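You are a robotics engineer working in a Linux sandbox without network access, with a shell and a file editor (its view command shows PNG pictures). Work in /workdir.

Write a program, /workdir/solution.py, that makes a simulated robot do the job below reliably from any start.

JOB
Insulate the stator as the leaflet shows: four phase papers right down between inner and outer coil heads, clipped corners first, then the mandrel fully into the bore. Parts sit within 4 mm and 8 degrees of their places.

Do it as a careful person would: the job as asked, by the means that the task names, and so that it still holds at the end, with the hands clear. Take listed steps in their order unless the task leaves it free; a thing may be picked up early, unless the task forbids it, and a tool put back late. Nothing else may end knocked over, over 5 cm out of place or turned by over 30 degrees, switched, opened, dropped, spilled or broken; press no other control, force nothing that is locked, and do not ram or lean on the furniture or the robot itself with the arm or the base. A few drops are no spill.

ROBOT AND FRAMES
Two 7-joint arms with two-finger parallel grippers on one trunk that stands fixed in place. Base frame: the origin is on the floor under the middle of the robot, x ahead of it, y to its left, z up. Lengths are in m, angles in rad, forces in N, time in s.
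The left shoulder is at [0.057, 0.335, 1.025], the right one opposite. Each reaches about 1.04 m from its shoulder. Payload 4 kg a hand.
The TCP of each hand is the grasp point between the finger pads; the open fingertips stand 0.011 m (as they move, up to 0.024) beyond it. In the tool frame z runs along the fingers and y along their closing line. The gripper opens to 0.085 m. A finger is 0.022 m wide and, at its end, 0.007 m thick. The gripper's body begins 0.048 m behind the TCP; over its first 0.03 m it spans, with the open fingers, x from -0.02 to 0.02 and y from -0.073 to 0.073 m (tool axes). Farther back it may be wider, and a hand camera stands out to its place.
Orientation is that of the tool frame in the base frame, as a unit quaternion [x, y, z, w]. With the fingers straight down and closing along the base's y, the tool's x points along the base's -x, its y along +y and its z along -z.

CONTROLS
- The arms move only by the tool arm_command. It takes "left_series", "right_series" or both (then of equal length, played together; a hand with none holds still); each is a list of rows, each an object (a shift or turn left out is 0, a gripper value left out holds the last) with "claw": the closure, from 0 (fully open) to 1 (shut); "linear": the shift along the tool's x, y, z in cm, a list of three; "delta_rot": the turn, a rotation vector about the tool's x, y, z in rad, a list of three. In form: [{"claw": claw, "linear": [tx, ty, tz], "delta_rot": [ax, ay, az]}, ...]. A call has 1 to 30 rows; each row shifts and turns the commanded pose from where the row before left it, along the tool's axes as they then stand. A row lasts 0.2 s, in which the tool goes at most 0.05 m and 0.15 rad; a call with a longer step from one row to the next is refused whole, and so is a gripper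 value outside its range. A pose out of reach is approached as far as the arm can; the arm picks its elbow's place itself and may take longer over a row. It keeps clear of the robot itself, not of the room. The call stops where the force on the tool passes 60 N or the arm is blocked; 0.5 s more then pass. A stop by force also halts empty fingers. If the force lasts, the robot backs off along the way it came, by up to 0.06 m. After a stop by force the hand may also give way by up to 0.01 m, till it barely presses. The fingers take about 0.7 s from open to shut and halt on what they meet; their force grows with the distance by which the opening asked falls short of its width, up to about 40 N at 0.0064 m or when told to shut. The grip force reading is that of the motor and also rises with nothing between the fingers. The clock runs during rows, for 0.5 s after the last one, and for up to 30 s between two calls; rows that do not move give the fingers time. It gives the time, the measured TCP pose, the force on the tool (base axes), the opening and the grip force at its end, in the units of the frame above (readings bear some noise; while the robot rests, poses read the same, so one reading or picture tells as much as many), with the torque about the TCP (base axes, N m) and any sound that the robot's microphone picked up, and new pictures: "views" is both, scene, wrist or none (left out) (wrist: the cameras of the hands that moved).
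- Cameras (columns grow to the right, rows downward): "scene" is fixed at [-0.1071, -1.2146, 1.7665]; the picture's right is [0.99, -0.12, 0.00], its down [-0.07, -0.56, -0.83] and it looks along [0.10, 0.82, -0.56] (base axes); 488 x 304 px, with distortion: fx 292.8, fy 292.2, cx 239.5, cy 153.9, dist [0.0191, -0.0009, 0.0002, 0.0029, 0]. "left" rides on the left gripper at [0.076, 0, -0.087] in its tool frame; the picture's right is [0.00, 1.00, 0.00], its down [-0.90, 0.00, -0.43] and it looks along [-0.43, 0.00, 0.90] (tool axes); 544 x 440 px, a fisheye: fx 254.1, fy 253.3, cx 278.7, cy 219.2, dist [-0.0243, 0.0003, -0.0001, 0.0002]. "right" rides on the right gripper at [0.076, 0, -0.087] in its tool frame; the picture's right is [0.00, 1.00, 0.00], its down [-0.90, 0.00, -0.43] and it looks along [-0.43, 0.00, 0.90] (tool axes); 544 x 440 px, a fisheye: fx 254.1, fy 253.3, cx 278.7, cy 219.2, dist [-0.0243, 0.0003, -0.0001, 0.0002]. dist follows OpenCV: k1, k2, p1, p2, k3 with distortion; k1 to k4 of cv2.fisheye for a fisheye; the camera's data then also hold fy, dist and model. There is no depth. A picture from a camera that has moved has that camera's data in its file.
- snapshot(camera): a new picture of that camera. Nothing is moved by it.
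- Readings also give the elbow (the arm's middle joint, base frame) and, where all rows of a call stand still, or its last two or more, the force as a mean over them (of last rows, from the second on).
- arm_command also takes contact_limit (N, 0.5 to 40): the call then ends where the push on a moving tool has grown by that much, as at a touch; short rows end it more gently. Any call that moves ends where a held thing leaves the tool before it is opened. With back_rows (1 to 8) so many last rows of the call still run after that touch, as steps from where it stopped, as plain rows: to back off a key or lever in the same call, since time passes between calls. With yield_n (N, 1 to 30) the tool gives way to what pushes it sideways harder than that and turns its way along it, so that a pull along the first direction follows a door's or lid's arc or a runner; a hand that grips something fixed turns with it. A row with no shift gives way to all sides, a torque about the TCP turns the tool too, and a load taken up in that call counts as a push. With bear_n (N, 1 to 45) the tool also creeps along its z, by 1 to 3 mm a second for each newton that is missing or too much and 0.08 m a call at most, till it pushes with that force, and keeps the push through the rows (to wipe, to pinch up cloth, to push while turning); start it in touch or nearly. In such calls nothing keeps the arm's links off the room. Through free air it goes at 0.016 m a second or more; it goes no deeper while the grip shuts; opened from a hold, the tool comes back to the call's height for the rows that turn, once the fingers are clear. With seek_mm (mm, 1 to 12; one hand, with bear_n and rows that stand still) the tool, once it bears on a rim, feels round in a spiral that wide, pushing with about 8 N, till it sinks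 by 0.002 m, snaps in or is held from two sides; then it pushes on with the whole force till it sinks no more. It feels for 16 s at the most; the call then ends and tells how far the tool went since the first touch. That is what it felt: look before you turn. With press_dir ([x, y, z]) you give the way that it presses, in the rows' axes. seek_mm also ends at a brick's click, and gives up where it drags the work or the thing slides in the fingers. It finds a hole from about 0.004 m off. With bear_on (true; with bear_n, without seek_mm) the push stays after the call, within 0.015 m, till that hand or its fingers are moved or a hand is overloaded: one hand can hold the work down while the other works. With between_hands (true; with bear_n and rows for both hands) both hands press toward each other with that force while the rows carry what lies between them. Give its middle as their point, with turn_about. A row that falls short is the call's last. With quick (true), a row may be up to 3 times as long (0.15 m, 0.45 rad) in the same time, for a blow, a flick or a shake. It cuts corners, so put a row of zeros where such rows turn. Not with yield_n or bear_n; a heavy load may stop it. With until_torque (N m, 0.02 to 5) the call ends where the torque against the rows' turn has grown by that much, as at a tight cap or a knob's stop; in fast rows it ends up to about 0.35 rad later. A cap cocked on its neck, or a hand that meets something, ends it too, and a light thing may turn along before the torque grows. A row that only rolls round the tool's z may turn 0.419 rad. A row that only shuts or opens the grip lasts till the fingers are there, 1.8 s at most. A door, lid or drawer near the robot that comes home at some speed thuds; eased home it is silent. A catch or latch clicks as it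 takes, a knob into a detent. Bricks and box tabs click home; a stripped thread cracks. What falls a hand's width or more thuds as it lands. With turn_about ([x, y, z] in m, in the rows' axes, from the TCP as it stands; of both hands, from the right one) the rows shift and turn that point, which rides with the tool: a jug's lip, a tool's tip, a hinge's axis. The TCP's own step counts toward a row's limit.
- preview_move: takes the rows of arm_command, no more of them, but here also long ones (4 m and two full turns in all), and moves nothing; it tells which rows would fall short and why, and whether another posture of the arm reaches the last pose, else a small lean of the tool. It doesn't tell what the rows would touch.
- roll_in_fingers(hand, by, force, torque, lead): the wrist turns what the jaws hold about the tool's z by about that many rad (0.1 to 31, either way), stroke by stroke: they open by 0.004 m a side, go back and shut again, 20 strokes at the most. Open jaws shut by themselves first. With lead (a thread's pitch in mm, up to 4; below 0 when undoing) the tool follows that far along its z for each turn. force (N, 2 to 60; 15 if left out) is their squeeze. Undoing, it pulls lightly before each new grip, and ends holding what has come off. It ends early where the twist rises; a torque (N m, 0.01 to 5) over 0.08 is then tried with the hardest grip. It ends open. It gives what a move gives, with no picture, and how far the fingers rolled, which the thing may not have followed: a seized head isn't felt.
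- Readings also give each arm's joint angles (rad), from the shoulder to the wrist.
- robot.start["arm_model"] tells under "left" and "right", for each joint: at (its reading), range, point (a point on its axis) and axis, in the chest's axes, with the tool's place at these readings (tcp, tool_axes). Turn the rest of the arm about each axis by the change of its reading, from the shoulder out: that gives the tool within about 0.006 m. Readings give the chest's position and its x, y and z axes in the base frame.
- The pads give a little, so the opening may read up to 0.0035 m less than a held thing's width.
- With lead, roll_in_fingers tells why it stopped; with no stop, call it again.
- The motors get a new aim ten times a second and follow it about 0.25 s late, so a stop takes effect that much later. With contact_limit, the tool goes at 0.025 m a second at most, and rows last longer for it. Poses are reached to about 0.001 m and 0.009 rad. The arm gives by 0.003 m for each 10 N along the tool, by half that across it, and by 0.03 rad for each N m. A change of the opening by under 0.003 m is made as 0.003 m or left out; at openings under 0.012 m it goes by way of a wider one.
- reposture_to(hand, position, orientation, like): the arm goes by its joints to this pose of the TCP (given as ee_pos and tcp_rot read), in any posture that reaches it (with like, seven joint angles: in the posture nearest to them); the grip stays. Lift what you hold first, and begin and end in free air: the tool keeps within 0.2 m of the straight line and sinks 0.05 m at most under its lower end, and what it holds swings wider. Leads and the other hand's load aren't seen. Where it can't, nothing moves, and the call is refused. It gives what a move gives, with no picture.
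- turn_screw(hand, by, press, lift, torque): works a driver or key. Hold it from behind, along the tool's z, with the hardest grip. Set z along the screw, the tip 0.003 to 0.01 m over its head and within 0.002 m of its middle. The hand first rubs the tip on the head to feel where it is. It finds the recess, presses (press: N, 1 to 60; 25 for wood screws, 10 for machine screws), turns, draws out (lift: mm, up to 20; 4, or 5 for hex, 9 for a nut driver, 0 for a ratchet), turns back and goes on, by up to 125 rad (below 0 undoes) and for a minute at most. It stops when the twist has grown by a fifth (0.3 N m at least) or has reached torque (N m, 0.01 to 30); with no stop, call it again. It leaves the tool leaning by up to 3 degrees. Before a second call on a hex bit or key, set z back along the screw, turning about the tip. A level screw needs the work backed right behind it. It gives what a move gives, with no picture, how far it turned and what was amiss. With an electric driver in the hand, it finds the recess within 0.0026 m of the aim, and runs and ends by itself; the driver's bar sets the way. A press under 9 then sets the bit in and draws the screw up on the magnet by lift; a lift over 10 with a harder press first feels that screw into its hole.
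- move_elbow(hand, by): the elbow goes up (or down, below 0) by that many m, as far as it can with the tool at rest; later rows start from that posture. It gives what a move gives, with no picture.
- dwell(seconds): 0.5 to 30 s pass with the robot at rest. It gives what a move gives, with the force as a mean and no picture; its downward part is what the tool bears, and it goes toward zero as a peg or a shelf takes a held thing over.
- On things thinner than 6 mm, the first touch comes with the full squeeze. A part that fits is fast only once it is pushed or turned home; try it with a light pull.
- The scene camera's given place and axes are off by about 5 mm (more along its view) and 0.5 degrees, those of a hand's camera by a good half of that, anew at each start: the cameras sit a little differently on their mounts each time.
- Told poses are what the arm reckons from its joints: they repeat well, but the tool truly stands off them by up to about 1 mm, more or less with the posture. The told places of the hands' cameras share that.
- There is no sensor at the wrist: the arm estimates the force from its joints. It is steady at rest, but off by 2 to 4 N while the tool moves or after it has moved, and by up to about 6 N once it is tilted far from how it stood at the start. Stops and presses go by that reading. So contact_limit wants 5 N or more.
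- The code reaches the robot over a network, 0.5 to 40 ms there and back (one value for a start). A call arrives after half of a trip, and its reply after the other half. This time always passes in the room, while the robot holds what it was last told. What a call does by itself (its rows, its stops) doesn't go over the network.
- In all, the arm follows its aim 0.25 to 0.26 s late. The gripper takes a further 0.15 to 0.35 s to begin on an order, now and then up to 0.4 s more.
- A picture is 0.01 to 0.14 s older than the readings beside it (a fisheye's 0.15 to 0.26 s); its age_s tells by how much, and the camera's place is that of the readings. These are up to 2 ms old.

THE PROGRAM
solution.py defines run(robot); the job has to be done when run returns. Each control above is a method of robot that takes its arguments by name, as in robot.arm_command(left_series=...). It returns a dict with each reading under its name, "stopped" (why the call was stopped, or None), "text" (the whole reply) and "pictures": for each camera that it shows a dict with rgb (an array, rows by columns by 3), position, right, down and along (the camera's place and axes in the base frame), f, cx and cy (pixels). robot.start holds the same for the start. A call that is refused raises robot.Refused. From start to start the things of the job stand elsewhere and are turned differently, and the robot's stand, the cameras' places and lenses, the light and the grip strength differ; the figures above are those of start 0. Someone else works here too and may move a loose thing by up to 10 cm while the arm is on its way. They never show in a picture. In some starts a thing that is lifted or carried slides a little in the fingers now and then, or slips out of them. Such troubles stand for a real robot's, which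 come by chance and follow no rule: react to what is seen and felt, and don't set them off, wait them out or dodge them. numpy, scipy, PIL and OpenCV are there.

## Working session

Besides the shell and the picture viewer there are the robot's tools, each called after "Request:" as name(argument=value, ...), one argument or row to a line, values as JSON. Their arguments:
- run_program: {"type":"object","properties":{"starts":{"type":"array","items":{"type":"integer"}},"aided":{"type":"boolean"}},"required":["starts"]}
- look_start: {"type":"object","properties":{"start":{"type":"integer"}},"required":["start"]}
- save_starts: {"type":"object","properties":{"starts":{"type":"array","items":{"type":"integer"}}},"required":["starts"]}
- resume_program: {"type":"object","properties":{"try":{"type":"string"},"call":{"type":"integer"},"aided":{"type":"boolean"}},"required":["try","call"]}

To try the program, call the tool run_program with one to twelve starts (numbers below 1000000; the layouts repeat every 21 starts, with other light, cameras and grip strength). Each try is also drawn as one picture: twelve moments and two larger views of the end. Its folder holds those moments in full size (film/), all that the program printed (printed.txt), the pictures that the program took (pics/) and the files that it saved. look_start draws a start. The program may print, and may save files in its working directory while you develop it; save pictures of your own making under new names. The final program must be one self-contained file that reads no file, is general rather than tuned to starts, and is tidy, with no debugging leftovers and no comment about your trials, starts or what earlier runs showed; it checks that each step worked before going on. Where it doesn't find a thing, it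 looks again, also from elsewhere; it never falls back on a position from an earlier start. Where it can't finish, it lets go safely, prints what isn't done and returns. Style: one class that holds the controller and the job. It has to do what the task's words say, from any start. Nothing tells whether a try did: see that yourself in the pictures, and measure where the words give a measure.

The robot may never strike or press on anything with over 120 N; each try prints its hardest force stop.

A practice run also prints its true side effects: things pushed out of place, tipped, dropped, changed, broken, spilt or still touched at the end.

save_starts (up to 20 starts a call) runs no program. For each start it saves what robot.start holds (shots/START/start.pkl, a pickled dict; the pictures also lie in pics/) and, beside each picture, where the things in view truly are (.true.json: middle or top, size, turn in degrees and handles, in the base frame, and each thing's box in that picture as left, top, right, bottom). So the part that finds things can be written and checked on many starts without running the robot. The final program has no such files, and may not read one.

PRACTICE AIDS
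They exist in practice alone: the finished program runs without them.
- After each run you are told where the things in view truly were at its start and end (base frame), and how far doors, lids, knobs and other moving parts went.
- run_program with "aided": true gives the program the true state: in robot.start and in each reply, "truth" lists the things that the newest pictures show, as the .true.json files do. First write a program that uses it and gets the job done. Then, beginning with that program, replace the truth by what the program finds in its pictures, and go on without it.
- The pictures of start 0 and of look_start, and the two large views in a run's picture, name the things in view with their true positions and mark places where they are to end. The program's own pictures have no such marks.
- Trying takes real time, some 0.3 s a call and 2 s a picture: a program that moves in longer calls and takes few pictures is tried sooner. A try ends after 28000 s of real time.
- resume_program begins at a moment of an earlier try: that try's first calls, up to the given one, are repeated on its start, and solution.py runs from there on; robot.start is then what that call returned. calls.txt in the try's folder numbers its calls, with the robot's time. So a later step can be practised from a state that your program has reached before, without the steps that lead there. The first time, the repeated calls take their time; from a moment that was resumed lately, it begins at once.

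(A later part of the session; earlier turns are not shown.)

```bash
cd /workdir && ls && wc -l src/*.py && cat build.sh && cat src/a_head.py src/b_motion.py
```

```text
__pycache__
build.sh
dev
pics
runs
shots
solution.py
src
start0
  138 src/a_head.py
  203 src/b_motion.py
  401 src/c_vision.py
  485 src/d_job.py
 1227 total
#!/bin/sh
# build.sh [dev [extra]] : join the parts into solution.py
cd /workdir; cat src/a_head.py src/b_motion.py src/c_vision.py src/d_job.py > solution.py
[ "$1" = dev ] && cat dev/wrap.py $2 >> solution.py
python3 -m py_compile solution.py; python3 -m pyflakes solution.py 2>/dev/null; wc -l solution.py
"""Insulate a stator: four phase papers between the coil heads, then the mandrel into the bore.

Poses are 4 x 4 matrices in the base frame. A paper's frame lies at its centre of curvature, level
with its lower edge, with x through its middle. The mandrel's frame lies in the middle of its foot.
The stator's frame lies on the floor under its axis, with x through the gap opposite a clamp.
"""
import contextlib
import itertools
from types import SimpleNamespace

import cv2
import numpy as np
from numpy.linalg import inv, norm
from scipy.ndimage import gaussian_filter1d
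from scipy.spatial.transform import Rotation

HANDS = ("left", "right")
OTHER = {"left": "right", "right": "left"}
UP = np.array([0.0, 0.0, 1.0])

# The arm and the hand.
UPPER_ARM, FOREARM, WRIST_TO_TCP = 0.421, 0.314, 0.3095
REACH = 0.722
EASY_JOINTS = [0.0, 0.0, 0.0, 1.6, 0.0, 1.5, 0.0]
FINGER_WIDTH, FINGER_TIP = 0.022, 0.0236
CAMERA = np.array([0.076, 0.0, -0.087])
HAND_BALLS = np.array([[0, 0, 0.005, 0.02], [0, 0.025, -0.045, 0.03], [0, -0.025, -0.045, 0.03],
                       [0, 0, -0.09, 0.048], [0, 0, -0.14, 0.05], [0, 0, -0.2, 0.05],
                       [0.085, 0, -0.1, 0.025], [-0.055, 0, -0.105, 0.028]])
FINGER_BALLS = ((0, 0, 0), (0.007, 0, 0), (0.008, 0.01, 0), (0.01, 0.022, 0), (0.01, 0.036, 0.003),
                (0.027, 0.051, 0.007), (0.042, 0.072, 0.008), (0.055, 0.095, 0.009))
PINCH_WIDTH, PINCH_DEPTH, SCOOP_DEPTH = 0.02, 0.021, 0.011

# The parts: heights above the floor, radii and sizes.
BENCH, PLATE_TOP, CLAMP_TOP, CORE_TOP, COIL_TOP = 0.74, 0.752, 0.775, 0.846, 0.866
BENCH_EDGE, PLATE_RADIUS, CORE_RADIUS, BORE_RADIUS = 0.23, 0.097, 0.066, 0.040
PAPER_RADIUS, PAPER_HEIGHT, PAPER_SPAN, PAPER_CLIP = 0.05, 0.036, np.radians(30), 0.006
PAPER_MIDDLE = np.array([[1, 0, 0, 0.0467], [0, 1, 0, 0], [0, 0, 1, PAPER_HEIGHT / 2], [0, 0, 0, 1]])
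HOLDER_TOP, RIB_TOP, HOLDER_HALF = 0.752, 0.764, (0.082, 0.04)
HOLDER_SLOTS = -0.1055 + 0.04 * np.arange(4)
MANDREL_STEPS = ((0.039, 0.0, 0.05), (0.046, 0.05, 0.063), (0.0215, 0.063, 0.107))
MANDREL_SEAT = COIL_TOP - 0.05
GAPS = {"far": 0.0, "right": -np.pi / 2, "near": np.pi, "left": np.pi / 2}
# What it is worth, in units of the arm's strain, not to lay a fallen paper down for a second grip.
REGRIP_COST = 12

# Mixes of red, green and blue in which a part stands out from what lies behind it.
PAPER_MIX, WOOD_MIX, CREAM_MIX = (-0.55, 0, 1), (1, -0.5, -0.5), (0, 1, -0.7)
GREY_MIX, COPPER_MIX, YELLOW_MIX = (1 / 3, 1 / 3, 1 / 3), (1, -1, 0), (0, 1, -1)


class StatorJob:
    """The controller of both arms and the job itself."""

    def __init__(self, robot):
        self.robot = robot
        self.state = robot.start
        self.aim = {hand: self.pose(hand) for hand in HANDS}
        chest = np.array(self.state["chest position"])
        self.shoulder = {hand: chest + self.state["arm_model"][hand]["point"][1] for hand in HANDS}
        self.active = None
        self.parked = set()
        # What is believed of the stator (x, y, yaw) and of both cameras' mounts, and how firmly.
        self.belief = np.zeros(15)
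        self.firmness = np.diag(np.r_[1, 1, 1, np.tile([0.002] * 3 + [0.005] * 3, 2)] ** -2.0)
        # The colour of the stator's grey plate in each camera that has been calibrated.
        self.grey = {}
        self.holder = None
        self.mandrel = None
        self.papers = []
        self.strays = []
        self.taken_at = None
        self.todo = list(GAPS) + ["mandrel"]

    # ---------------------------------------------------------------- geometry

    @staticmethod
    def frame(shift=(0, 0, 0), turn=(0, 0, 0)):
        """The pose with this position and rotation vector."""
        pose = np.eye(4)
        pose[:3, :3] = cv2.Rodrigues(np.array(turn, float))[0]
        pose[:3, 3] = shift
        return pose

    @classmethod
    def upright(cls, x, y, z, yaw=0.0):
        return cls.frame((x, y, z), (0, 0, yaw))

    @classmethod
    def raised(cls, pose, height):
        return cls.frame(height * UP) @ pose

    @classmethod
    def fingers_down(cls, heading, lean=0.0):
        """Tool axes with the camera looking toward heading and the wrist leaning that way."""
        return cls.frame(turn=heading * UP) @ cls.frame(turn=(0, np.pi + lean, 0))

    @staticmethod
    def placed(pose, points):
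        return np.asarray(points, float) @ pose[:3, :3].T + pose[:3, 3]

    @staticmethod
    def polar(radius, angle, z):
        return np.stack(np.broadcast_arrays(radius * np.cos(angle), radius * np.sin(angle), z), -1)

    @staticmethod
    def turn_of(pose):
        return Rotation.from_matrix(pose[:3, :3]).as_rotvec()

    @classmethod
    def apart(cls, first, second):
        """The distance and the angle between two poses."""
        step = inv(first) @ second
        return norm(step[:3, 3]), norm(cls.turn_of(step))

    @classmethod
    def between(cls, first, second, share):
        step = inv(first) @ second
        return first @ cls.frame(share * step[:3, 3], share * cls.turn_of(step))

    def lying(self, place, yaw):
        """A paper that lies hollow side up at this place, its upper edge toward yaw."""
        middle = self.upright(*place[:2], self.relief(place[None], 0)[0] + 0.004, yaw)
        return middle @ self.frame(turn=(0, np.pi / 2, 0)) @ inv(PAPER_MIDDLE)

    @property
    def stator(self):
        return self.upright(*self.belief[:2], 0, self.belief[2])

    @property
    def bore(self):
        """The pose in which the mandrel is to end."""
        return self.upright(*self.belief[:2], MANDREL_SEAT)

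    def seat(self, gap):
        """The pose in which a paper is to end."""
        return self.stator @ self.upright(0, 0, CORE_TOP, GAPS[gap])

    # ---------------------------------------------------------------- moving the arms

    def pose(self, hand):
        turn = Rotation.from_quat(self.state[hand + "_tcp_rot"]).as_rotvec()
        return self.frame(self.state[hand + "_ee_pos"], turn)

    def posture(self, hand, tool):
        """The wrist's distance from the shoulder, its bend and its roll, with the elbow up."""
        wrist = tool[:3, 3] - WRIST_TO_TCP * tool[:3, 2] - self.shoulder[hand]
        distance = norm(wrist)
        out = wrist / distance
        up = UP - out * out[2]
        cosine = min((UPPER_ARM ** 2 + distance ** 2 - FOREARM ** 2) / (2 * UPPER_ARM * distance), 1)
        forearm = (wrist - UPPER_ARM * (cosine * out + np.sqrt(1 - cosine ** 2) * up / norm(up))) @ tool[:3, :3]
        return distance, np.arccos(forearm[2] / norm(forearm)), np.arctan2(forearm[1], forearm[0])

    def strain(self, hand, tool, rise=0.0):
        """How awkward the pose is for the arm, also so much higher; huge where it is out of reach."""
        cost = 0.0
        for height in {0.0, rise}:
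            distance, bend, roll = self.posture(hand, self.raised(tool, height))
            over = np.maximum([(distance - 0.66) / 0.04, (0.42 - distance) / 0.07, (0.65 - bend) / 0.2,
                               (bend - 1.7) / 0.15, (abs(roll) - 2.2) / 0.35], 0)
            beyond = distance > REACH or bend > 1.95 or abs(roll) > 2.85
            cost = max(cost, over @ over + 100 * beyond)
        return cost

    def crowding(self, tool, margin=0.0, mandrel_too=True):
        """How near the hand comes to the stator and the mandrel; huge where it would be within the margin."""
        posts = [(self.stator, CORE_RADIUS + 0.002, CORE_TOP + PAPER_HEIGHT), (self.stator, PLATE_RADIUS, 0.79)]
        if mandrel_too and self.mandrel is not None:
            middle = self.mandrel @ self.frame(0.05 * UP)
            posts.append((middle, MANDREL_STEPS[1][0], middle[2, 3] + 0.057))
        balls = self.placed(tool, HAND_BALLS[:, :3])
        room = min(np.min(np.hypot(np.maximum(norm(balls[:, :2] - post[:2, 3], axis=1) - radius, 0),
                                   np.maximum(balls[:, 2] - top, 0)) - HAND_BALLS[:, 3])
                   for post, radius, top in posts) - margin
        return (max(0.03 - room, 0) / 0.012) ** 2 + 100 * (room < 0.005)

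    def relief(self, points, margin):
        """The height of whatever stands on the bench within the margin of these points."""
        x, y, _ = self.placed(inv(self.stator), points).T
        radius = np.hypot(x, y) - margin
        zones = [(radius < CORE_RADIUS, CORE_TOP + PAPER_HEIGHT), (radius < PLATE_RADIUS, PLATE_TOP),
                 ((radius < PLATE_RADIUS) & (np.cos(3 * np.arctan2(y, x)) < -0.85), CLAMP_TOP)]
        if self.holder is not None:
            u, v, _ = self.placed(inv(self.holder), points).T
            board = (abs(u) < HOLDER_HALF[0] + margin) & (abs(v) < HOLDER_HALF[1] + margin)
            off_slot = abs(u - PAPER_RADIUS + v ** 2 / (2 * PAPER_RADIUS) - HOLDER_SLOTS[:, None]).min(0)
            zones += [(board, HOLDER_TOP), (board & (abs(v) < 0.026 + margin) & (off_slot < 0.005 + margin), RIB_TOP)]
        if self.mandrel is not None:
            zones.append((norm((points - self.mandrel[:3, 3])[:, :2], axis=1) < MANDREL_STEPS[1][0] + margin,
                          self.mandrel[2, 3] + MANDREL_STEPS[2][2]))
        return np.max([np.where(inside, top, BENCH) for inside, top in zones], 0)

    def hidden(self, target, eye):
        """Whether something stands between a camera and its target."""
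        points = target + np.outer(np.arange(0.05, 0.2, 0.015), (eye - target) / norm(eye - target))
        return np.any(self.relief(points, 0.012) > points[:, 2])

    def headroom(self, tool, width=PINCH_WIDTH):
        """How far the hand, opened so wide, could sink before it touched anything."""
        fingers = [(x, side * (width / 2 + out), FINGER_TIP - back, radius) for out, back, radius in FINGER_BALLS
                   for side in (1, -1) for x in (-FINGER_WIDTH / 2, 0, FINGER_WIDTH / 2)]
        balls = np.r_[fingers, HAND_BALLS[3:] + (0, 0, 0, 0.003)]
        centres = self.placed(tool, balls[:, :3])
        return np.min(centres[:, 2] - balls[:, 3] - self.relief(centres, balls[:, 3] + 0.001))

    def fingertip_height(self, tool):
        return self.placed(tool, [(side * FINGER_WIDTH / 2, 0, FINGER_TIP) for side in (1, -1)])[:, 2].min()

    def clear_of(self, height, tool):
        """The pose, raised as far as the shut fingertips need to stay above this height."""
        return self.raised(tool, max(height + 0.002 - self.fingertip_height(tool), 0))

    def homeward(self, hand, point):
        """The heading from a point toward the hand's shoulder."""
        return np.arctan2(self.shoulder[hand][1] - point[1], self.shoulder[hand][0] - point[0])

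    def within_reach(self, hand, tool):
        """The pose, drawn level toward the shoulder as far as the arm needs."""
        wrist = tool[:3, 3] - WRIST_TO_TCP * tool[:3, 2] - self.shoulder[hand]
        excess = max(1 - np.sqrt(REACH ** 2 - wrist[2] ** 2) / norm(wrist[:2]), 0)
        return self.frame(-excess * wrist * (1, 1, 0)) @ tool

    def line(self, start, goal, pace):
        distance, angle = self.apart(start, goal)
        count = int(max(distance / pace, angle / min(0.12, 10 * pace))) + 1
        return [self.between(start, goal, (row + 1) / count) for row in range(count)]

    def sweep(self, hand, start, goal, pace):
        """Poses from start to goal that turn the wrist the way that keeps it off its roll limit."""
        def parts(tool):
            axis = np.cross(-UP, tool[:3, 2])
            swing = axis / (norm(axis) + 1e-12) * np.arctan2(norm(axis), -tool[2, 2])
            level = self.frame(turn=-swing) @ tool
            return np.r_[tool[:3, 3], swing, np.arctan2(-level[1, 0], -level[0, 0])]

        def nearest(angle, wanted):
            return angle + 2 * np.pi * np.round((wanted - angle) / (2 * np.pi))

        joint = self.state[hand + "_joint angles"][6] * (1 if hand == "right" else -1)
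        roll = self.posture(hand, goal)[2] - nearest(self.posture(hand, start)[2], joint)
        first = parts(start)
        change = parts(goal) - first
        change[6] = nearest(change[6], roll)
        count = int(max(norm(change[:3]) / pace, norm(change[3:]) / 0.11)) + 1
        path = [start]
        for at in first + np.outer(np.arange(1, count + 1) / count, change):
            tool = self.within_reach(hand, self.frame(at[:3], at[3:6]) @ self.fingers_down(at[6]))
            path += self.line(path[-1], tool, 0.048)
        return path[1:]

    def play(self, hand, path, **options):
        """Run the tool through the poses; tell whether it got to the last one."""
        steps = [inv(before) @ after for before, after in zip([self.aim[hand]] + path, path)]
        rows = [{"linear": (100 * step[:3, 3]).tolist(), "delta_rot": self.turn_of(step).tolist()}
                for step in steps]
        for first in range(0, len(rows), 30):
            self.state = self.robot.arm_command(**{hand + "_series": rows[first:first + 30]}, **options)
            if self.state["stopped"]:
                break
        here = self.pose(hand)
        distance, angle = self.apart(here, path[-1])
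        arrived = not self.state["stopped"] and distance < 0.006 and angle < 0.04
        self.aim[hand] = self.between(path[-1], here, 0.4) if arrived else here
        return arrived

    def move(self, hand, goal, pace=0.02, **options):
        return self.play(hand, self.line(self.aim[hand], goal, pace), **options)

    def settle(self, hand, goal):
        """A short move that is repeated until the tool stands close to its goal."""
        for _ in range(3):
            arrived = self.move(hand, goal, 0.005)
            distance, angle = self.apart(self.pose(hand), goal)
            if not arrived or distance + 0.05 * angle < 0.001:
                break
        return arrived

    def fly(self, hand, goal, level=0.96, pace=0.04):
        """Go up to the level, across at or above it, and down to the goal."""
        start = self.aim[hand]
        up, over = (self.within_reach(hand, self.raised(tool, max(level - tool[2, 3], 0))) for tool in (start, goal))
        path = self.line(start, up, pace) + [up] + self.sweep(hand, up, over, pace) + [over]
        return self.play(hand, path + self.line(over, goal, 0.03))

    def open_to(self, hand, width):
        row = {"claw": float(np.clip(1 - width / 0.085, 0, 1))}
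        self.state = self.robot.arm_command(**{hand + "_series": [row, row]})

    def lift(self, hand, height, pace=0.01):
        self.move(hand, self.within_reach(hand, self.raised(self.aim[hand], height)), pace)

    def let_go(self, hand, width):
        self.open_to(hand, width)
        self.lift(hand, 0.04)

    def holds(self, hand, least, most):
        return least < self.state[hand + "_width"] < most and self.state[hand + "_grasp_force"] > 10

    def park(self, hand):
        """Take the hand up and out to its own side, with the elbow up and no joint near its limit."""
        place = self.shoulder[hand] + (0.33, 0.12 * np.sign(self.shoulder[hand][1]), 0.1)
        tool = self.frame(place) @ self.fingers_down(self.homeward(hand, place))
        self.fly(hand, tool, level=0.99)
        self.parked.add(hand)
        if np.max(np.abs(np.subtract(self.state[hand + "_joint angles"], EASY_JOINTS))) > 1:
            with contextlib.suppress(self.robot.Refused):
                self.state = self.robot.reposture_to(hand=hand, position=place.tolist(), like=EASY_JOINTS,
                                                     orientation=Rotation.from_matrix(tool[:3, :3]).as_quat().tolist())
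            self.aim[hand] = self.pose(hand)

    def use(self, hand):
        """Make room for this hand."""
        if OTHER[hand] not in self.parked:
            self.park(OTHER[hand])
        self.parked.discard(hand)
        self.active = hand

    def vantage(self, hand, target, distance, turn, slant):
        """A pose for a picture of the target, so slanted and turned so far from the hand's easiest heading."""
        choices = []
        for lean, share, back in itertools.product(np.radians(np.arange(0, 61, 5)), (1, 0.75, 0.5, 0), (0, 0.05, 0.1)):
            tool = self.fingers_down(self.homeward(hand, target) + share * turn, lean)
            tool[:3, 3] = target - self.placed(tool, CAMERA + (distance + back) * np.array([-0.13, 0, 0.99]))
            cost = ((lean - slant) / 0.3) ** 2 + 3 * (1 - share) + 40 * back + self.strain(hand, tool)
            tool = self.within_reach(hand, tool)
            cost += self.crowding(tool, 0.03) + 10 * self.hidden(target, self.placed(tool, CAMERA))
            choices.append((cost, tool))
        return min(choices, key=lambda choice: choice[0])[1]

    def look_at(self, hand, target, distance, turn=0.0, slant=0.35):
        self.use(hand)
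        self.fly(hand, self.vantage(hand, target, distance, turn, slant), level=0.94)
        return self.look(hand)

    def watch(self, hand):
        """Bring the idle hand's camera to look at the stator from its own side."""
        self.parked.discard(hand)
        turn = 0.7 if hand == "right" else -0.7
        self.fly(hand, self.vantage(hand, np.r_[self.belief[:2], COIL_TOP], 0.36, turn, 1.0))
```

```bash
cd /workdir && cat src/c_vision.py
```

```text
    # ---------------------------------------------------------------- pictures

    def view_of(self, hand, picture):
        """A hand camera's picture with its geometry and a mask of what the grippers leave clear."""
        told = np.eye(4)
        told[:3] = np.transpose([picture[key] for key in ("right", "down", "along", "position")])
        rgb = cv2.GaussianBlur(picture["rgb"].astype(np.float32), (0, 0), 0.7)
        view = SimpleNamespace(hand=hand, rgb=rgb, told=told, tool=self.pose(hand), drift=np.zeros(3),
                               focal=np.array([picture["f"], picture["fy"]]), dist=picture["dist"],
                               centre=np.array([picture["cx"], picture["cy"]]))
        view.eye = self.eye_of(view, self.belief, view.drift)
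        pieces = [self.gripper_pieces(side) for side in HANDS if side == hand or side == self.active]
        gripper = self.draw(view, np.concatenate(pieces), (0, 0), rgb.shape[1::-1])
        rows, columns = np.indices(gripper.shape)
        inside = np.hypot(columns - view.centre[0], rows - view.centre[1]) < 1.03 * view.focal[0]
        view.clear = (inside & (gripper == 0) & (rows < 360)).astype(np.float32)
        return view

    def look(self, hand):
        self.state = self.robot.dwell(seconds=0.5)
        return self.view_of(hand, self.robot.snapshot(camera=hand)["pictures"][hand])

    def eye_of(self, view, belief, drift):
        """The camera's pose, corrected for its mount and for the arm's error in this posture."""
        mount = belief[3:].reshape(2, 6)[HANDS.index(view.hand)]
        return self.frame(drift) @ view.told @ self.frame(mount[:3], mount[3:])

    @staticmethod
    def project(view, points):
        ray = (points - view.eye[:3, 3]) @ view.eye[:3, :3]
        off = np.hypot(ray[..., 0], ray[..., 1]) + 1e-12
        angle = np.arctan2(off, ray[..., 2])
        bent = angle * np.polyval([*view.dist[3::-1], 1], angle ** 2)
        return ray[..., :2] * (bent / off)[..., None] * view.focal + view.centre

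    @staticmethod
    def sample(image, pixels):
        pixels = pixels.astype(np.float32)
        return cv2.remap(image, pixels[..., 0], pixels[..., 1], cv2.INTER_LINEAR)

    def draw(self, view, pieces, corner, size):
        """How much of each pixel in a window the convex pieces cover."""
        canvas = np.zeros((4 * size[1], 4 * size[0]), np.uint8)
        for piece in self.project(view, pieces):
            points = np.round(((piece - corner) * 4 + 1.5) * 16).astype(np.int32)
            cv2.fillConvexPoly(canvas, cv2.convexHull(points), 255, cv2.LINE_8, 4)
        return cv2.resize(canvas, tuple(size), interpolation=cv2.INTER_AREA).astype(np.float32) / 255

    # ---------------------------------------------------------------- finding things

    def spot(self, view, mask, height, template, around, reach, yaws=(0.0,), cell=0.003, count=3):
        """Slide a flat template over a colour mask mapped onto a level; give the best scores and poses."""
        steps = np.arange(-reach, reach, cell)
        x, y = np.meshgrid(around[0] + steps, around[1] + steps, indexing="ij")
        pixels = self.project(view, np.stack([x, y, np.full_like(x, height)], -1))
        clear = self.sample(view.clear, pixels)
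        seen = self.sample(mask.astype(np.float32), pixels) * clear
        near = np.arange(-int(0.12 / cell), int(0.12 / cell) + 1) * cell
        u, v = np.meshgrid(near, near, indexing="ij")

        def share(zone):
            kernel = (zone / zone.sum()).astype(np.float32)
            part, whole = (cv2.filter2D(layer, -1, kernel, borderType=cv2.BORDER_CONSTANT) for layer in (seen, clear))
            return part / np.maximum(whole, 0.7)

        zones = (template(u * np.cos(yaw) + v * np.sin(yaw), v * np.cos(yaw) - u * np.sin(yaw)) for yaw in yaws)
        scores = np.array([share(inside) - share(outside) for inside, outside in zones])
        peaks = []
        for _ in range(count):
            turn, *at = np.unravel_index(scores.argmax(), scores.shape)
            peaks.append((scores.max(), self.upright(x[tuple(at)], y[tuple(at)], 0, yaws[turn])))
            scores[:, np.hypot(x - x[tuple(at)], y - y[tuple(at)]) < 0.24 / count] = 0
        return peaks

    def match(self, views, mix, pieces, pose, pivot, spread, scales=(4, 2, 1)):
        """Shift and turn a part about pivot until its drawn outline agrees with the pictures.

        spread tells how far it may plausibly lie off along and about the pivot's axes. The result
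        holds the pose, the part's contrast to its background and the likeness (at most 1).
        """
        free = np.flatnonzero(spread)
        spread = np.array(spread, float)[free]
        steps = np.where(free < 3, 0.0005, 0.015)

        def moved(values):
            change = np.zeros(6)
            change[free] = values
            return pivot @ self.frame(change[:3], change[3:]) @ inv(pivot) @ pose

        values = np.zeros(len(free))
        contrast = 0.0
        for scale in scales:
            windows = [self.window(view, mix, self.placed(moved(values), pieces), scale) for view in views]
            windows = [window for window in windows if window]
            if not windows:
                return SimpleNamespace(pose=pose, contrast=0.0, likeness=0.0)
            seen = np.concatenate([window.seen for window in windows])

            def drawn(at):
                return np.concatenate([window.draw(self.placed(moved(at), pieces)) for window in windows])

            for _ in range(8):
                model = drawn(values)
                contrast = seen @ model / (model @ model + 1e-6)
                slopes = [(drawn(values + step) - drawn(values - step)) / (2 * step.sum())
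                          for step in np.diag(steps)]
                slopes = np.transpose([max(contrast, 10.0) * slope for slope in slopes] + [model])
                rest = seen - contrast * model
                trust = 1 / (np.mean(rest ** 2) * 12 * (1 + scale ** 2) + 1e-6)
                prior = np.r_[spread ** -2, 1e-6]
                change = np.linalg.solve(trust * slopes.T @ slopes + np.diag(prior),
                                         trust * slopes.T @ rest - prior * np.r_[values, 0])[:-1]
                values += change
                if np.all(np.abs(change) < 0.1 * scale * steps):
                    break
        pairs = [(window.seen, window.draw(self.placed(moved(values), pieces))) for window in windows]
        likeness = np.mean([seen @ model / (norm(seen) * norm(model) + 1e-6) for seen, model in pairs])
        return SimpleNamespace(pose=moved(values), contrast=contrast, likeness=likeness)

    def window(self, view, mix, pieces, scale):
        """The band-passed pixels around a part's outline, and a way to draw the part just so."""
        pixels = self.project(view, pieces).reshape(-1, 2)
        low = np.maximum(pixels.min(0) - 7 * scale - 4, 0).astype(int)
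        high = np.minimum(pixels.max(0) + 7 * scale + 4, view.clear.shape[::-1]).astype(int)
        if np.any(high - low < 8):
            return None
        box = np.s_[low[1]:high[1], low[0]:high[0]]
        clear = view.clear[box]
        cover = (self.draw(view, pieces, low, high - low) > 0.2).astype(np.uint8)
        brush = cv2.getStructuringElement(cv2.MORPH_ELLIPSE, (6 * scale + 5,) * 2)
        used = (cv2.morphologyEx(cover, cv2.MORPH_GRADIENT, brush) > 0) & (clear > 0)
        if np.sum(cover * clear) < 15 or not used.any():
            return None
        widths = (0.7 * scale, 2.5 * scale + 1)
        weights = [cv2.GaussianBlur(clear, (0, 0), width)[used] for width in widths]

        def band(image):
            fine, coarse = (cv2.GaussianBlur(image * clear, (0, 0), width)[used] / weight
                            for width, weight in zip(widths, weights))
            return (fine - coarse).astype(float)

        def draw(at):
            return band(cv2.GaussianBlur(self.draw(view, at, low, high - low), (0, 0), 1.1))

        return SimpleNamespace(seen=band(view.rgb[box] @ np.float32(mix)), draw=draw)

    def gripper_pieces(self, hand):
        """A gripper as it stands now, as convex pieces with a margin."""
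        half = self.state[hand + "_width"] / 2
        tip = FINGER_TIP + 0.002 - 7 * half ** 2
        finger = itertools.product((half - 0.002, half + 0.011), (-0.045, tip))
        link = (half + 0.01, -0.055), (half + 0.034, tip - 0.047), (0.08, -0.065), (0.02, -0.08)
        body = itertools.product((0, 0.05), (-0.05, -0.08))
        side = np.array([[(x, y, z) for y, z in outline for x in (-0.014, 0.014)]
                         for outline in (finger, link, body)])
        return self.placed(self.pose(hand), np.r_[side, side * (1, -1, 1)])

    def paper_pieces(self, hidden=0.0):
        """A paper as convex pieces, without so much of its lower part."""
        clip = PAPER_CLIP / PAPER_RADIUS
        angles = np.r_[-PAPER_SPAN, np.linspace(clip - PAPER_SPAN, PAPER_SPAN - clip, 9), PAPER_SPAN]
        lower = np.maximum(np.r_[PAPER_CLIP, np.zeros(9), PAPER_CLIP], hidden)
        ribs = np.stack([self.polar(PAPER_RADIUS + side, angles, z)
                         for side in (-0.0004, 0.0004) for z in (lower, PAPER_HEIGHT)], 1)
        return np.concatenate([ribs[:-1], ribs[1:]], 1)

    def mandrel_pieces(self):
        """The mandrel as convex pieces, less the chamfers that hardly show."""
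        angles = np.linspace(0, 2 * np.pi, 48, endpoint=False)
        return np.array([np.concatenate([self.polar(radius - 0.001, angles, z) for z in (low, high - 0.001)])
                         for radius, low, high in MANDREL_STEPS])

    @staticmethod
    def holder_pieces():
        cuts = np.linspace(-HOLDER_HALF[0], HOLDER_HALF[0], 5)
        return np.array([list(itertools.product(ends, (-HOLDER_HALF[1], 0, HOLDER_HALF[1]),
                                                (HOLDER_TOP - 0.005, HOLDER_TOP)))
                         for ends in zip(cuts, cuts[1:])])

    def spot_stator(self, view, around, reach, cell=0.003):
        """The ring of copper coil heads."""
        def ring(u, v):
            radius = np.hypot(u, v)
            return abs(radius - 0.049) < 0.008, (radius < 0.028) | (abs(radius - 0.076) < 0.006)

        red, green, _ = view.rgb.transpose(2, 0, 1)
        return self.spot(view, (red > 1.55 * green) & (red > 40), COIL_TOP - 0.003, ring, around, reach,
                         cell=cell)[0]

    def spot_papers(self, view):
        """Note the wooden holder and the papers in it, where the picture shows more of them than are known."""
        def board(u, v):
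            beyond = np.maximum(abs(u) - HOLDER_HALF[0], abs(v) - HOLDER_HALF[1])
            return beyond < -0.002, abs(beyond - 0.01) < 0.007

        red, green, blue = view.rgb.transpose(2, 0, 1)
        wood = (red > 1.1 * green) & (red < 1.7 * green) & (blue < 0.75 * red) & (red > 25)
        for score, rough in self.spot(view, wood, HOLDER_TOP, board, self.belief, 0.48,
                                      np.radians(np.arange(0, 180, 6)), 0.004):
            if score > 0.4:
                fitted = self.match_holder([view], rough)
                for holder in (fitted, fitted @ self.frame(turn=np.pi * UP)):
                    papers = [self.match_standing(view, holder @ self.frame((x, 0, HOLDER_TOP))) for x in HOLDER_SLOTS]
                    papers = [paper for paper in papers if paper is not None]
                    if len(papers) > len(self.papers):
                        self.holder, self.papers = holder, papers

    def spot_mandrel(self, view):
        """The cream mandrel standing or lying on the bench, or None."""
        def disc(u, v):
            radius = np.hypot(u, v)
            return radius < 0.042, abs(radius - 0.068) < 0.008

        red, green, blue = view.rgb.transpose(2, 0, 1)
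        cream = (red > 1.04 * green) & (red < 1.33 * green) & (blue < 0.8 * red) & (red > 70)
        for score, rough in self.spot(view, cream, BENCH + 0.055, disc, self.belief, 0.45):
            if score > 0.55:
                mandrel = self.match_mandrel([view], self.raised(rough, BENCH), (0.01, 0.01, 0, 0, 0, 0))
                if mandrel is not None:
                    return mandrel
        return None

    @staticmethod
    def surround(paper):
        """The height of what flanks a standing paper: nothing, the holder's ribs or the coil heads."""
        return BENCH if paper[2, 3] < BENCH + 0.005 else RIB_TOP if paper[2, 3] < RIB_TOP + 0.005 else COIL_TOP

    def match_holder(self, views, pose):
        return self.match(views, WOOD_MIX, self.holder_pieces(), pose, pose, (0.01, 0.01, 0, 0, 0, 0.1), (3, 1)).pose

    def match_standing(self, view, pose):
        """The paper that stands near this pose, or None."""
        middle = self.frame((PAPER_RADIUS, 0, 0))
        fit = self.match([view], PAPER_MIX, self.paper_pieces(self.surround(pose) - pose[2, 3]), pose, pose @ middle,
                         (0.002, 0.002, 0, 0, 0, 0.03), (3, 2, 1))
        near = self.apart(pose @ middle, fit.pose @ middle)[0] < 0.008
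        return fit.pose if near and fit.contrast > 20 and fit.likeness > 0.7 else None

    def match_in_gap(self, views, gap):
        """The paper that stands in this gap, right down or higher, or None."""
        seat = self.seat(gap)
        fit = max((self.match(views, PAPER_MIX, self.paper_pieces(0.0145 - lift), self.raised(seat, lift), seat,
                              (0.0005, 0.0007, 0, 0, 0, 0.05), (3, 1))
                   for lift in (0, 0.008, 0.016)), key=lambda fit: fit.likeness)
        return fit.pose if fit.contrast > 30 and fit.likeness > 0.6 else None

    def spot_strays(self, view, around, reach):
        """Places where a paper may lie, with scores: small bright patches that are bluer than the stator's plate."""
        def patch(u, v):
            radius = np.hypot(u, v)
            return radius < 0.013, abs(radius - 0.042) < 0.006

        red, green, blue = (view.rgb / self.grey.get(view.hand, 128)).transpose(2, 0, 1)
        paper = (blue > 1.09 * red) & (blue > green) & (blue > 0.5)
        peaks = [(score, pose[:3, 3] + (BENCH + 0.008) * UP)
                 for score, pose in self.spot(view, paper, BENCH + 0.008, patch, around, reach, count=6)]
        return [(score, place) for score, place in peaks if score > 0.3
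                and abs(self.placed(inv(self.stator), place)[0]) < BENCH_EDGE and not self.hidden(place, view.eye[:3, 3])]

    def match_stray(self, views, place):
        """The paper that lies, leans or stands near this place, or None."""
        def fitted(pose, scales):
            fit = self.match(views, PAPER_MIX, self.paper_pieces(), pose, self.frame((pose @ PAPER_MIDDLE)[:3, 3]),
                             (0.008, 0.008, 0.008, 0.25, 0.25, 0.25), scales)
            points = self.placed(fit.pose, self.paper_pieces()).reshape(-1, 3)
            fit.sunk = np.max(self.relief(points, -0.003) - points[:, 2])
            return fit

        def merit(fit):
            return fit.likeness - 20 * max(fit.sunk - 0.001, 0)

        starts = [self.frame(place, yaw * UP) @ self.frame(turn=(0, pitch, 0)) @ inv(PAPER_MIDDLE)
                  for yaw in np.radians(np.arange(0, 360, 45)) for pitch in (np.pi / 2, 0, -np.pi / 2)]
        rough = max((fitted(pose, (4,)) for pose in starts), key=lambda fit: fit.likeness).pose
        twins = [rough @ PAPER_MIDDLE @ self.frame(turn=turn) @ inv(PAPER_MIDDLE) for turn in np.pi * np.eye(4, 3)]
        fit = max((fitted(pose, (3, 2, 1)) for pose in twins), key=merit)
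        return self.raised(fit.pose, np.clip(fit.sunk, 0, 0.003)) if fit.contrast > 20 and fit.likeness > 0.65 else None

    def match_mandrel(self, views, pose, spread, pivot=None):
        """The mandrel near this pose, or None."""
        fit = self.match(views, CREAM_MIX, self.mandrel_pieces(), pose, pose if pivot is None else pivot, spread)
        return fit.pose if fit.contrast > 12 and fit.likeness > 0.6 else None

    # ---------------------------------------------------------------- measuring the stator

    def stator_marks(self, eye):
        """Edges and lines of the stator that show from eye, in its own frame.

        Each set is (colour mix, is it a line, points, points next along it, points on its bright side).
        """
        def radius_at(points, z):
            crossing = points + (eye - points) * ((z - points[:, 2]) / (eye[2] - points[:, 2]))[:, None]
            return norm(crossing[:, :2], axis=1)

        def coil_outline(angles):
            outward = eye[0] * np.cos(angles) + eye[1] * np.sin(angles) - 0.0589
            across, up = 0.002 * (eye[2] - 0.8561), -0.008 * outward
            length = np.hypot(across, up)
            return self.polar(0.0589 + 0.002 * across / length, angles, 0.8561 + 0.008 * up / length)

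        def shown(mix, line, points, along, bright, visible):
            return mix, line, points[visible], along[visible], bright[visible]

        quarters = np.arange(4)[:, None] * np.pi / 2
        a = np.radians(np.arange(0, 360, 4.0))
        rim = self.polar(PLATE_RADIUS, a, PLATE_TOP)
        marks = [shown(GREY_MIX, False, rim, self.polar(PLATE_RADIUS, a + 0.01, PLATE_TOP),
                       self.polar(PLATE_RADIUS - 0.007, a, PLATE_TOP),
                       np.min([radius_at(rim, z) for z in (0.775, 0.81, CORE_TOP, COIL_TOP)], 0) > 0.07)]
        a = (quarters + np.radians(np.r_[-32:-13:3, 14:33:3])).ravel()
        marks.append(shown(COPPER_MIX, False, coil_outline(a), coil_outline(a + 0.01),
                           self.polar(0.0589, a, 0.8561), radius_at(coil_outline(a), 0.864) > 0.053))
        a, z = (grid.ravel() for grid in np.meshgrid(np.radians(np.arange(7.5, 360, 15)),
                                                     (0.838, 0.832, 0.826, 0.818)))
        slots = self.polar(BORE_RADIUS, a, z)
        facing = (BORE_RADIUS - eye[0] * np.cos(a) - eye[1] * np.sin(a)) / norm(eye - slots, axis=1)
        marks.append(shown(YELLOW_MIX, True, slots, slots + 0.001 * UP, self.polar(BORE_RADIUS, a + 0.02, z),
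                           (radius_at(slots, COIL_TOP) < BORE_RADIUS) & (facing > 0.2)))
        for side in (1, -1):
            a, r = (grid.ravel() for grid in np.meshgrid(quarters + np.pi / 4 + side * 0.1775,
                                                         (0.053, 0.055, 0.057)))
            marks.append((YELLOW_MIX, False, self.polar(r, a, COIL_TOP), self.polar(r + 0.001, a, COIL_TOP),
                          self.polar(r, a - side * 0.02, COIL_TOP)))
        return marks

    def trace(self, view, mix, line, points, along, bright, reach):
        """Search across each mark for its edge or line; give directions, offsets and weights."""
        at = self.project(view, points)
        tangent = self.project(view, along) - at
        tangent /= norm(tangent, axis=1)[:, None]
        normal = tangent[:, ::-1] * (-1, 1)
        normal *= np.sign(np.sum((self.project(view, bright) - at) * normal, 1))[:, None]
        reach = min(reach, 4) if line else reach
        steps = np.arange(-reach - 3, reach + 3.01, 0.5)
        image = view.rgb @ np.float32(mix)
        profile = np.mean([self.sample(image, (at + k * tangent)[:, None] + normal[:, None] * steps[:, None])
                           for k in (-1, 0, 1)], 0)
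        answer = (-20 * gaussian_filter1d(profile, 3, order=2) if line
                  else 4 * gaussian_filter1d(profile, 1.6, order=1))[:, 5:-5]
        steps, each = steps[5:-5], np.arange(len(at))
        best = (answer * np.exp(-0.5 * (steps / reach) ** 2))[:, 1:-1].argmax(1) + 1
        climb = np.sign(answer[each, best + 1] - answer[each, best - 1]).astype(int)
        best = np.clip(best + climb * (answer[each, best + climb] > answer[each, best]), 1, len(steps) - 2)
        before, peak, after = (answer[each, best + k] for k in (-1, 0, 1))
        offset = steps[best] + 0.25 * (before - after) / np.minimum(before - 2 * peak + after, -1e-6)
        found = (peak >= before) & (peak >= after) & (peak > 3)
        found &= self.sample(view.clear, at[None])[0] > 0.99
        return normal, offset * found, found * np.clip(peak / 15, 0, 1)

    def measure_stator(self, view, seen_at=None):
        """Refine the stator's pose, the camera's mount and the view's drift; tell whether it fitted."""
        def pixels(values, points):
            view.eye = self.eye_of(view, values[:15], values[15:])
            return self.project(view, self.placed(self.upright(*values[:2], 0, values[2]), points))

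        prior = np.zeros((18, 18))
        prior[:15, :15], prior[15:, 15:] = self.firmness, np.eye(3) / 0.0006 ** 2
        expected = np.r_[self.belief, 0, 0, 0]
        values = expected.copy()
        if seen_at is not None:
            values[15:17] = self.belief[:2] - seen_at[:2, 3]
        for reach in (8, 6, 4, 3, 2.5, 2.5):
            stator = self.upright(*values[:2], 0, values[2])
            view.eye = self.eye_of(view, values[:15], values[15:])
            marks = [mark for mark in self.stator_marks((inv(stator) @ view.eye)[:3, 3]) if len(mark[2])]
            traces = [self.trace(view, mix, line, *(self.placed(stator, p) for p in sets), reach)
                      for mix, line, *sets in marks]
            normal, offset, weight = (np.concatenate(part) for part in zip(*traces))
            points = np.concatenate([mark[2] for mark in marks])
            now = pixels(values, points)
            slopes = np.transpose([np.sum((pixels(values + step, points) - now) * normal, 1) / 1e-5
                                   for step in 1e-5 * np.eye(18)])
            change = np.zeros(18)
            for _ in range(8):
                trust = weight / (1 + ((offset - slopes @ change) / max(0.6, reach / 4)) ** 2)
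                firmness = slopes.T @ (slopes * trust[:, None]) + prior
                change = np.linalg.solve(firmness, slopes.T @ (trust * offset) + prior @ (expected - values))
            values += change
        agreeing = np.sum((weight > 0) & (abs(offset) < 0.8))
        fitted = agreeing > max(35, 0.5 * np.sum(weight > 0))
        if fitted:
            self.belief, view.drift = values[:15], values[15:]
            self.firmness = inv(inv(firmness)[:15, :15])
        view.eye = self.eye_of(view, self.belief, view.drift)
        return fitted

    def stator_yaw(self, views):
        """The tapes on the coil heads give the yaw within a quarter turn; the three clamps settle it."""
        angles = np.radians(np.arange(0, 360, 1.0))

        def profile(view, centre, mix, radii, z):
            points = self.placed(centre, self.polar(np.array(radii)[:, None], angles, z))
            return self.sample(view.rgb @ np.float32(mix), self.project(view, points)).mean(0)

        tapes = sum(profile(view, centre, YELLOW_MIX, (0.052, 0.054, 0.056), COIL_TOP) for view, centre in views)
        tapes = np.convolve(np.tile(tapes.reshape(4, 90).sum(0), 3), np.ones(21), "same")[90:180]
        yaw = int(tapes.argmax()) - 45
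        plate = sum(profile(view, centre, GREY_MIX, (0.08, 0.085, 0.09), PLATE_TOP + 0.006) for view, centre in views)
        plate = np.convolve(np.tile(plate.reshape(3, 120).sum(0), 3), np.ones(11), "same")[120:240]
        return np.radians(min(yaw + 90 * np.arange(-1, 3), key=lambda at: plate[(at + 180) % 120]))
```

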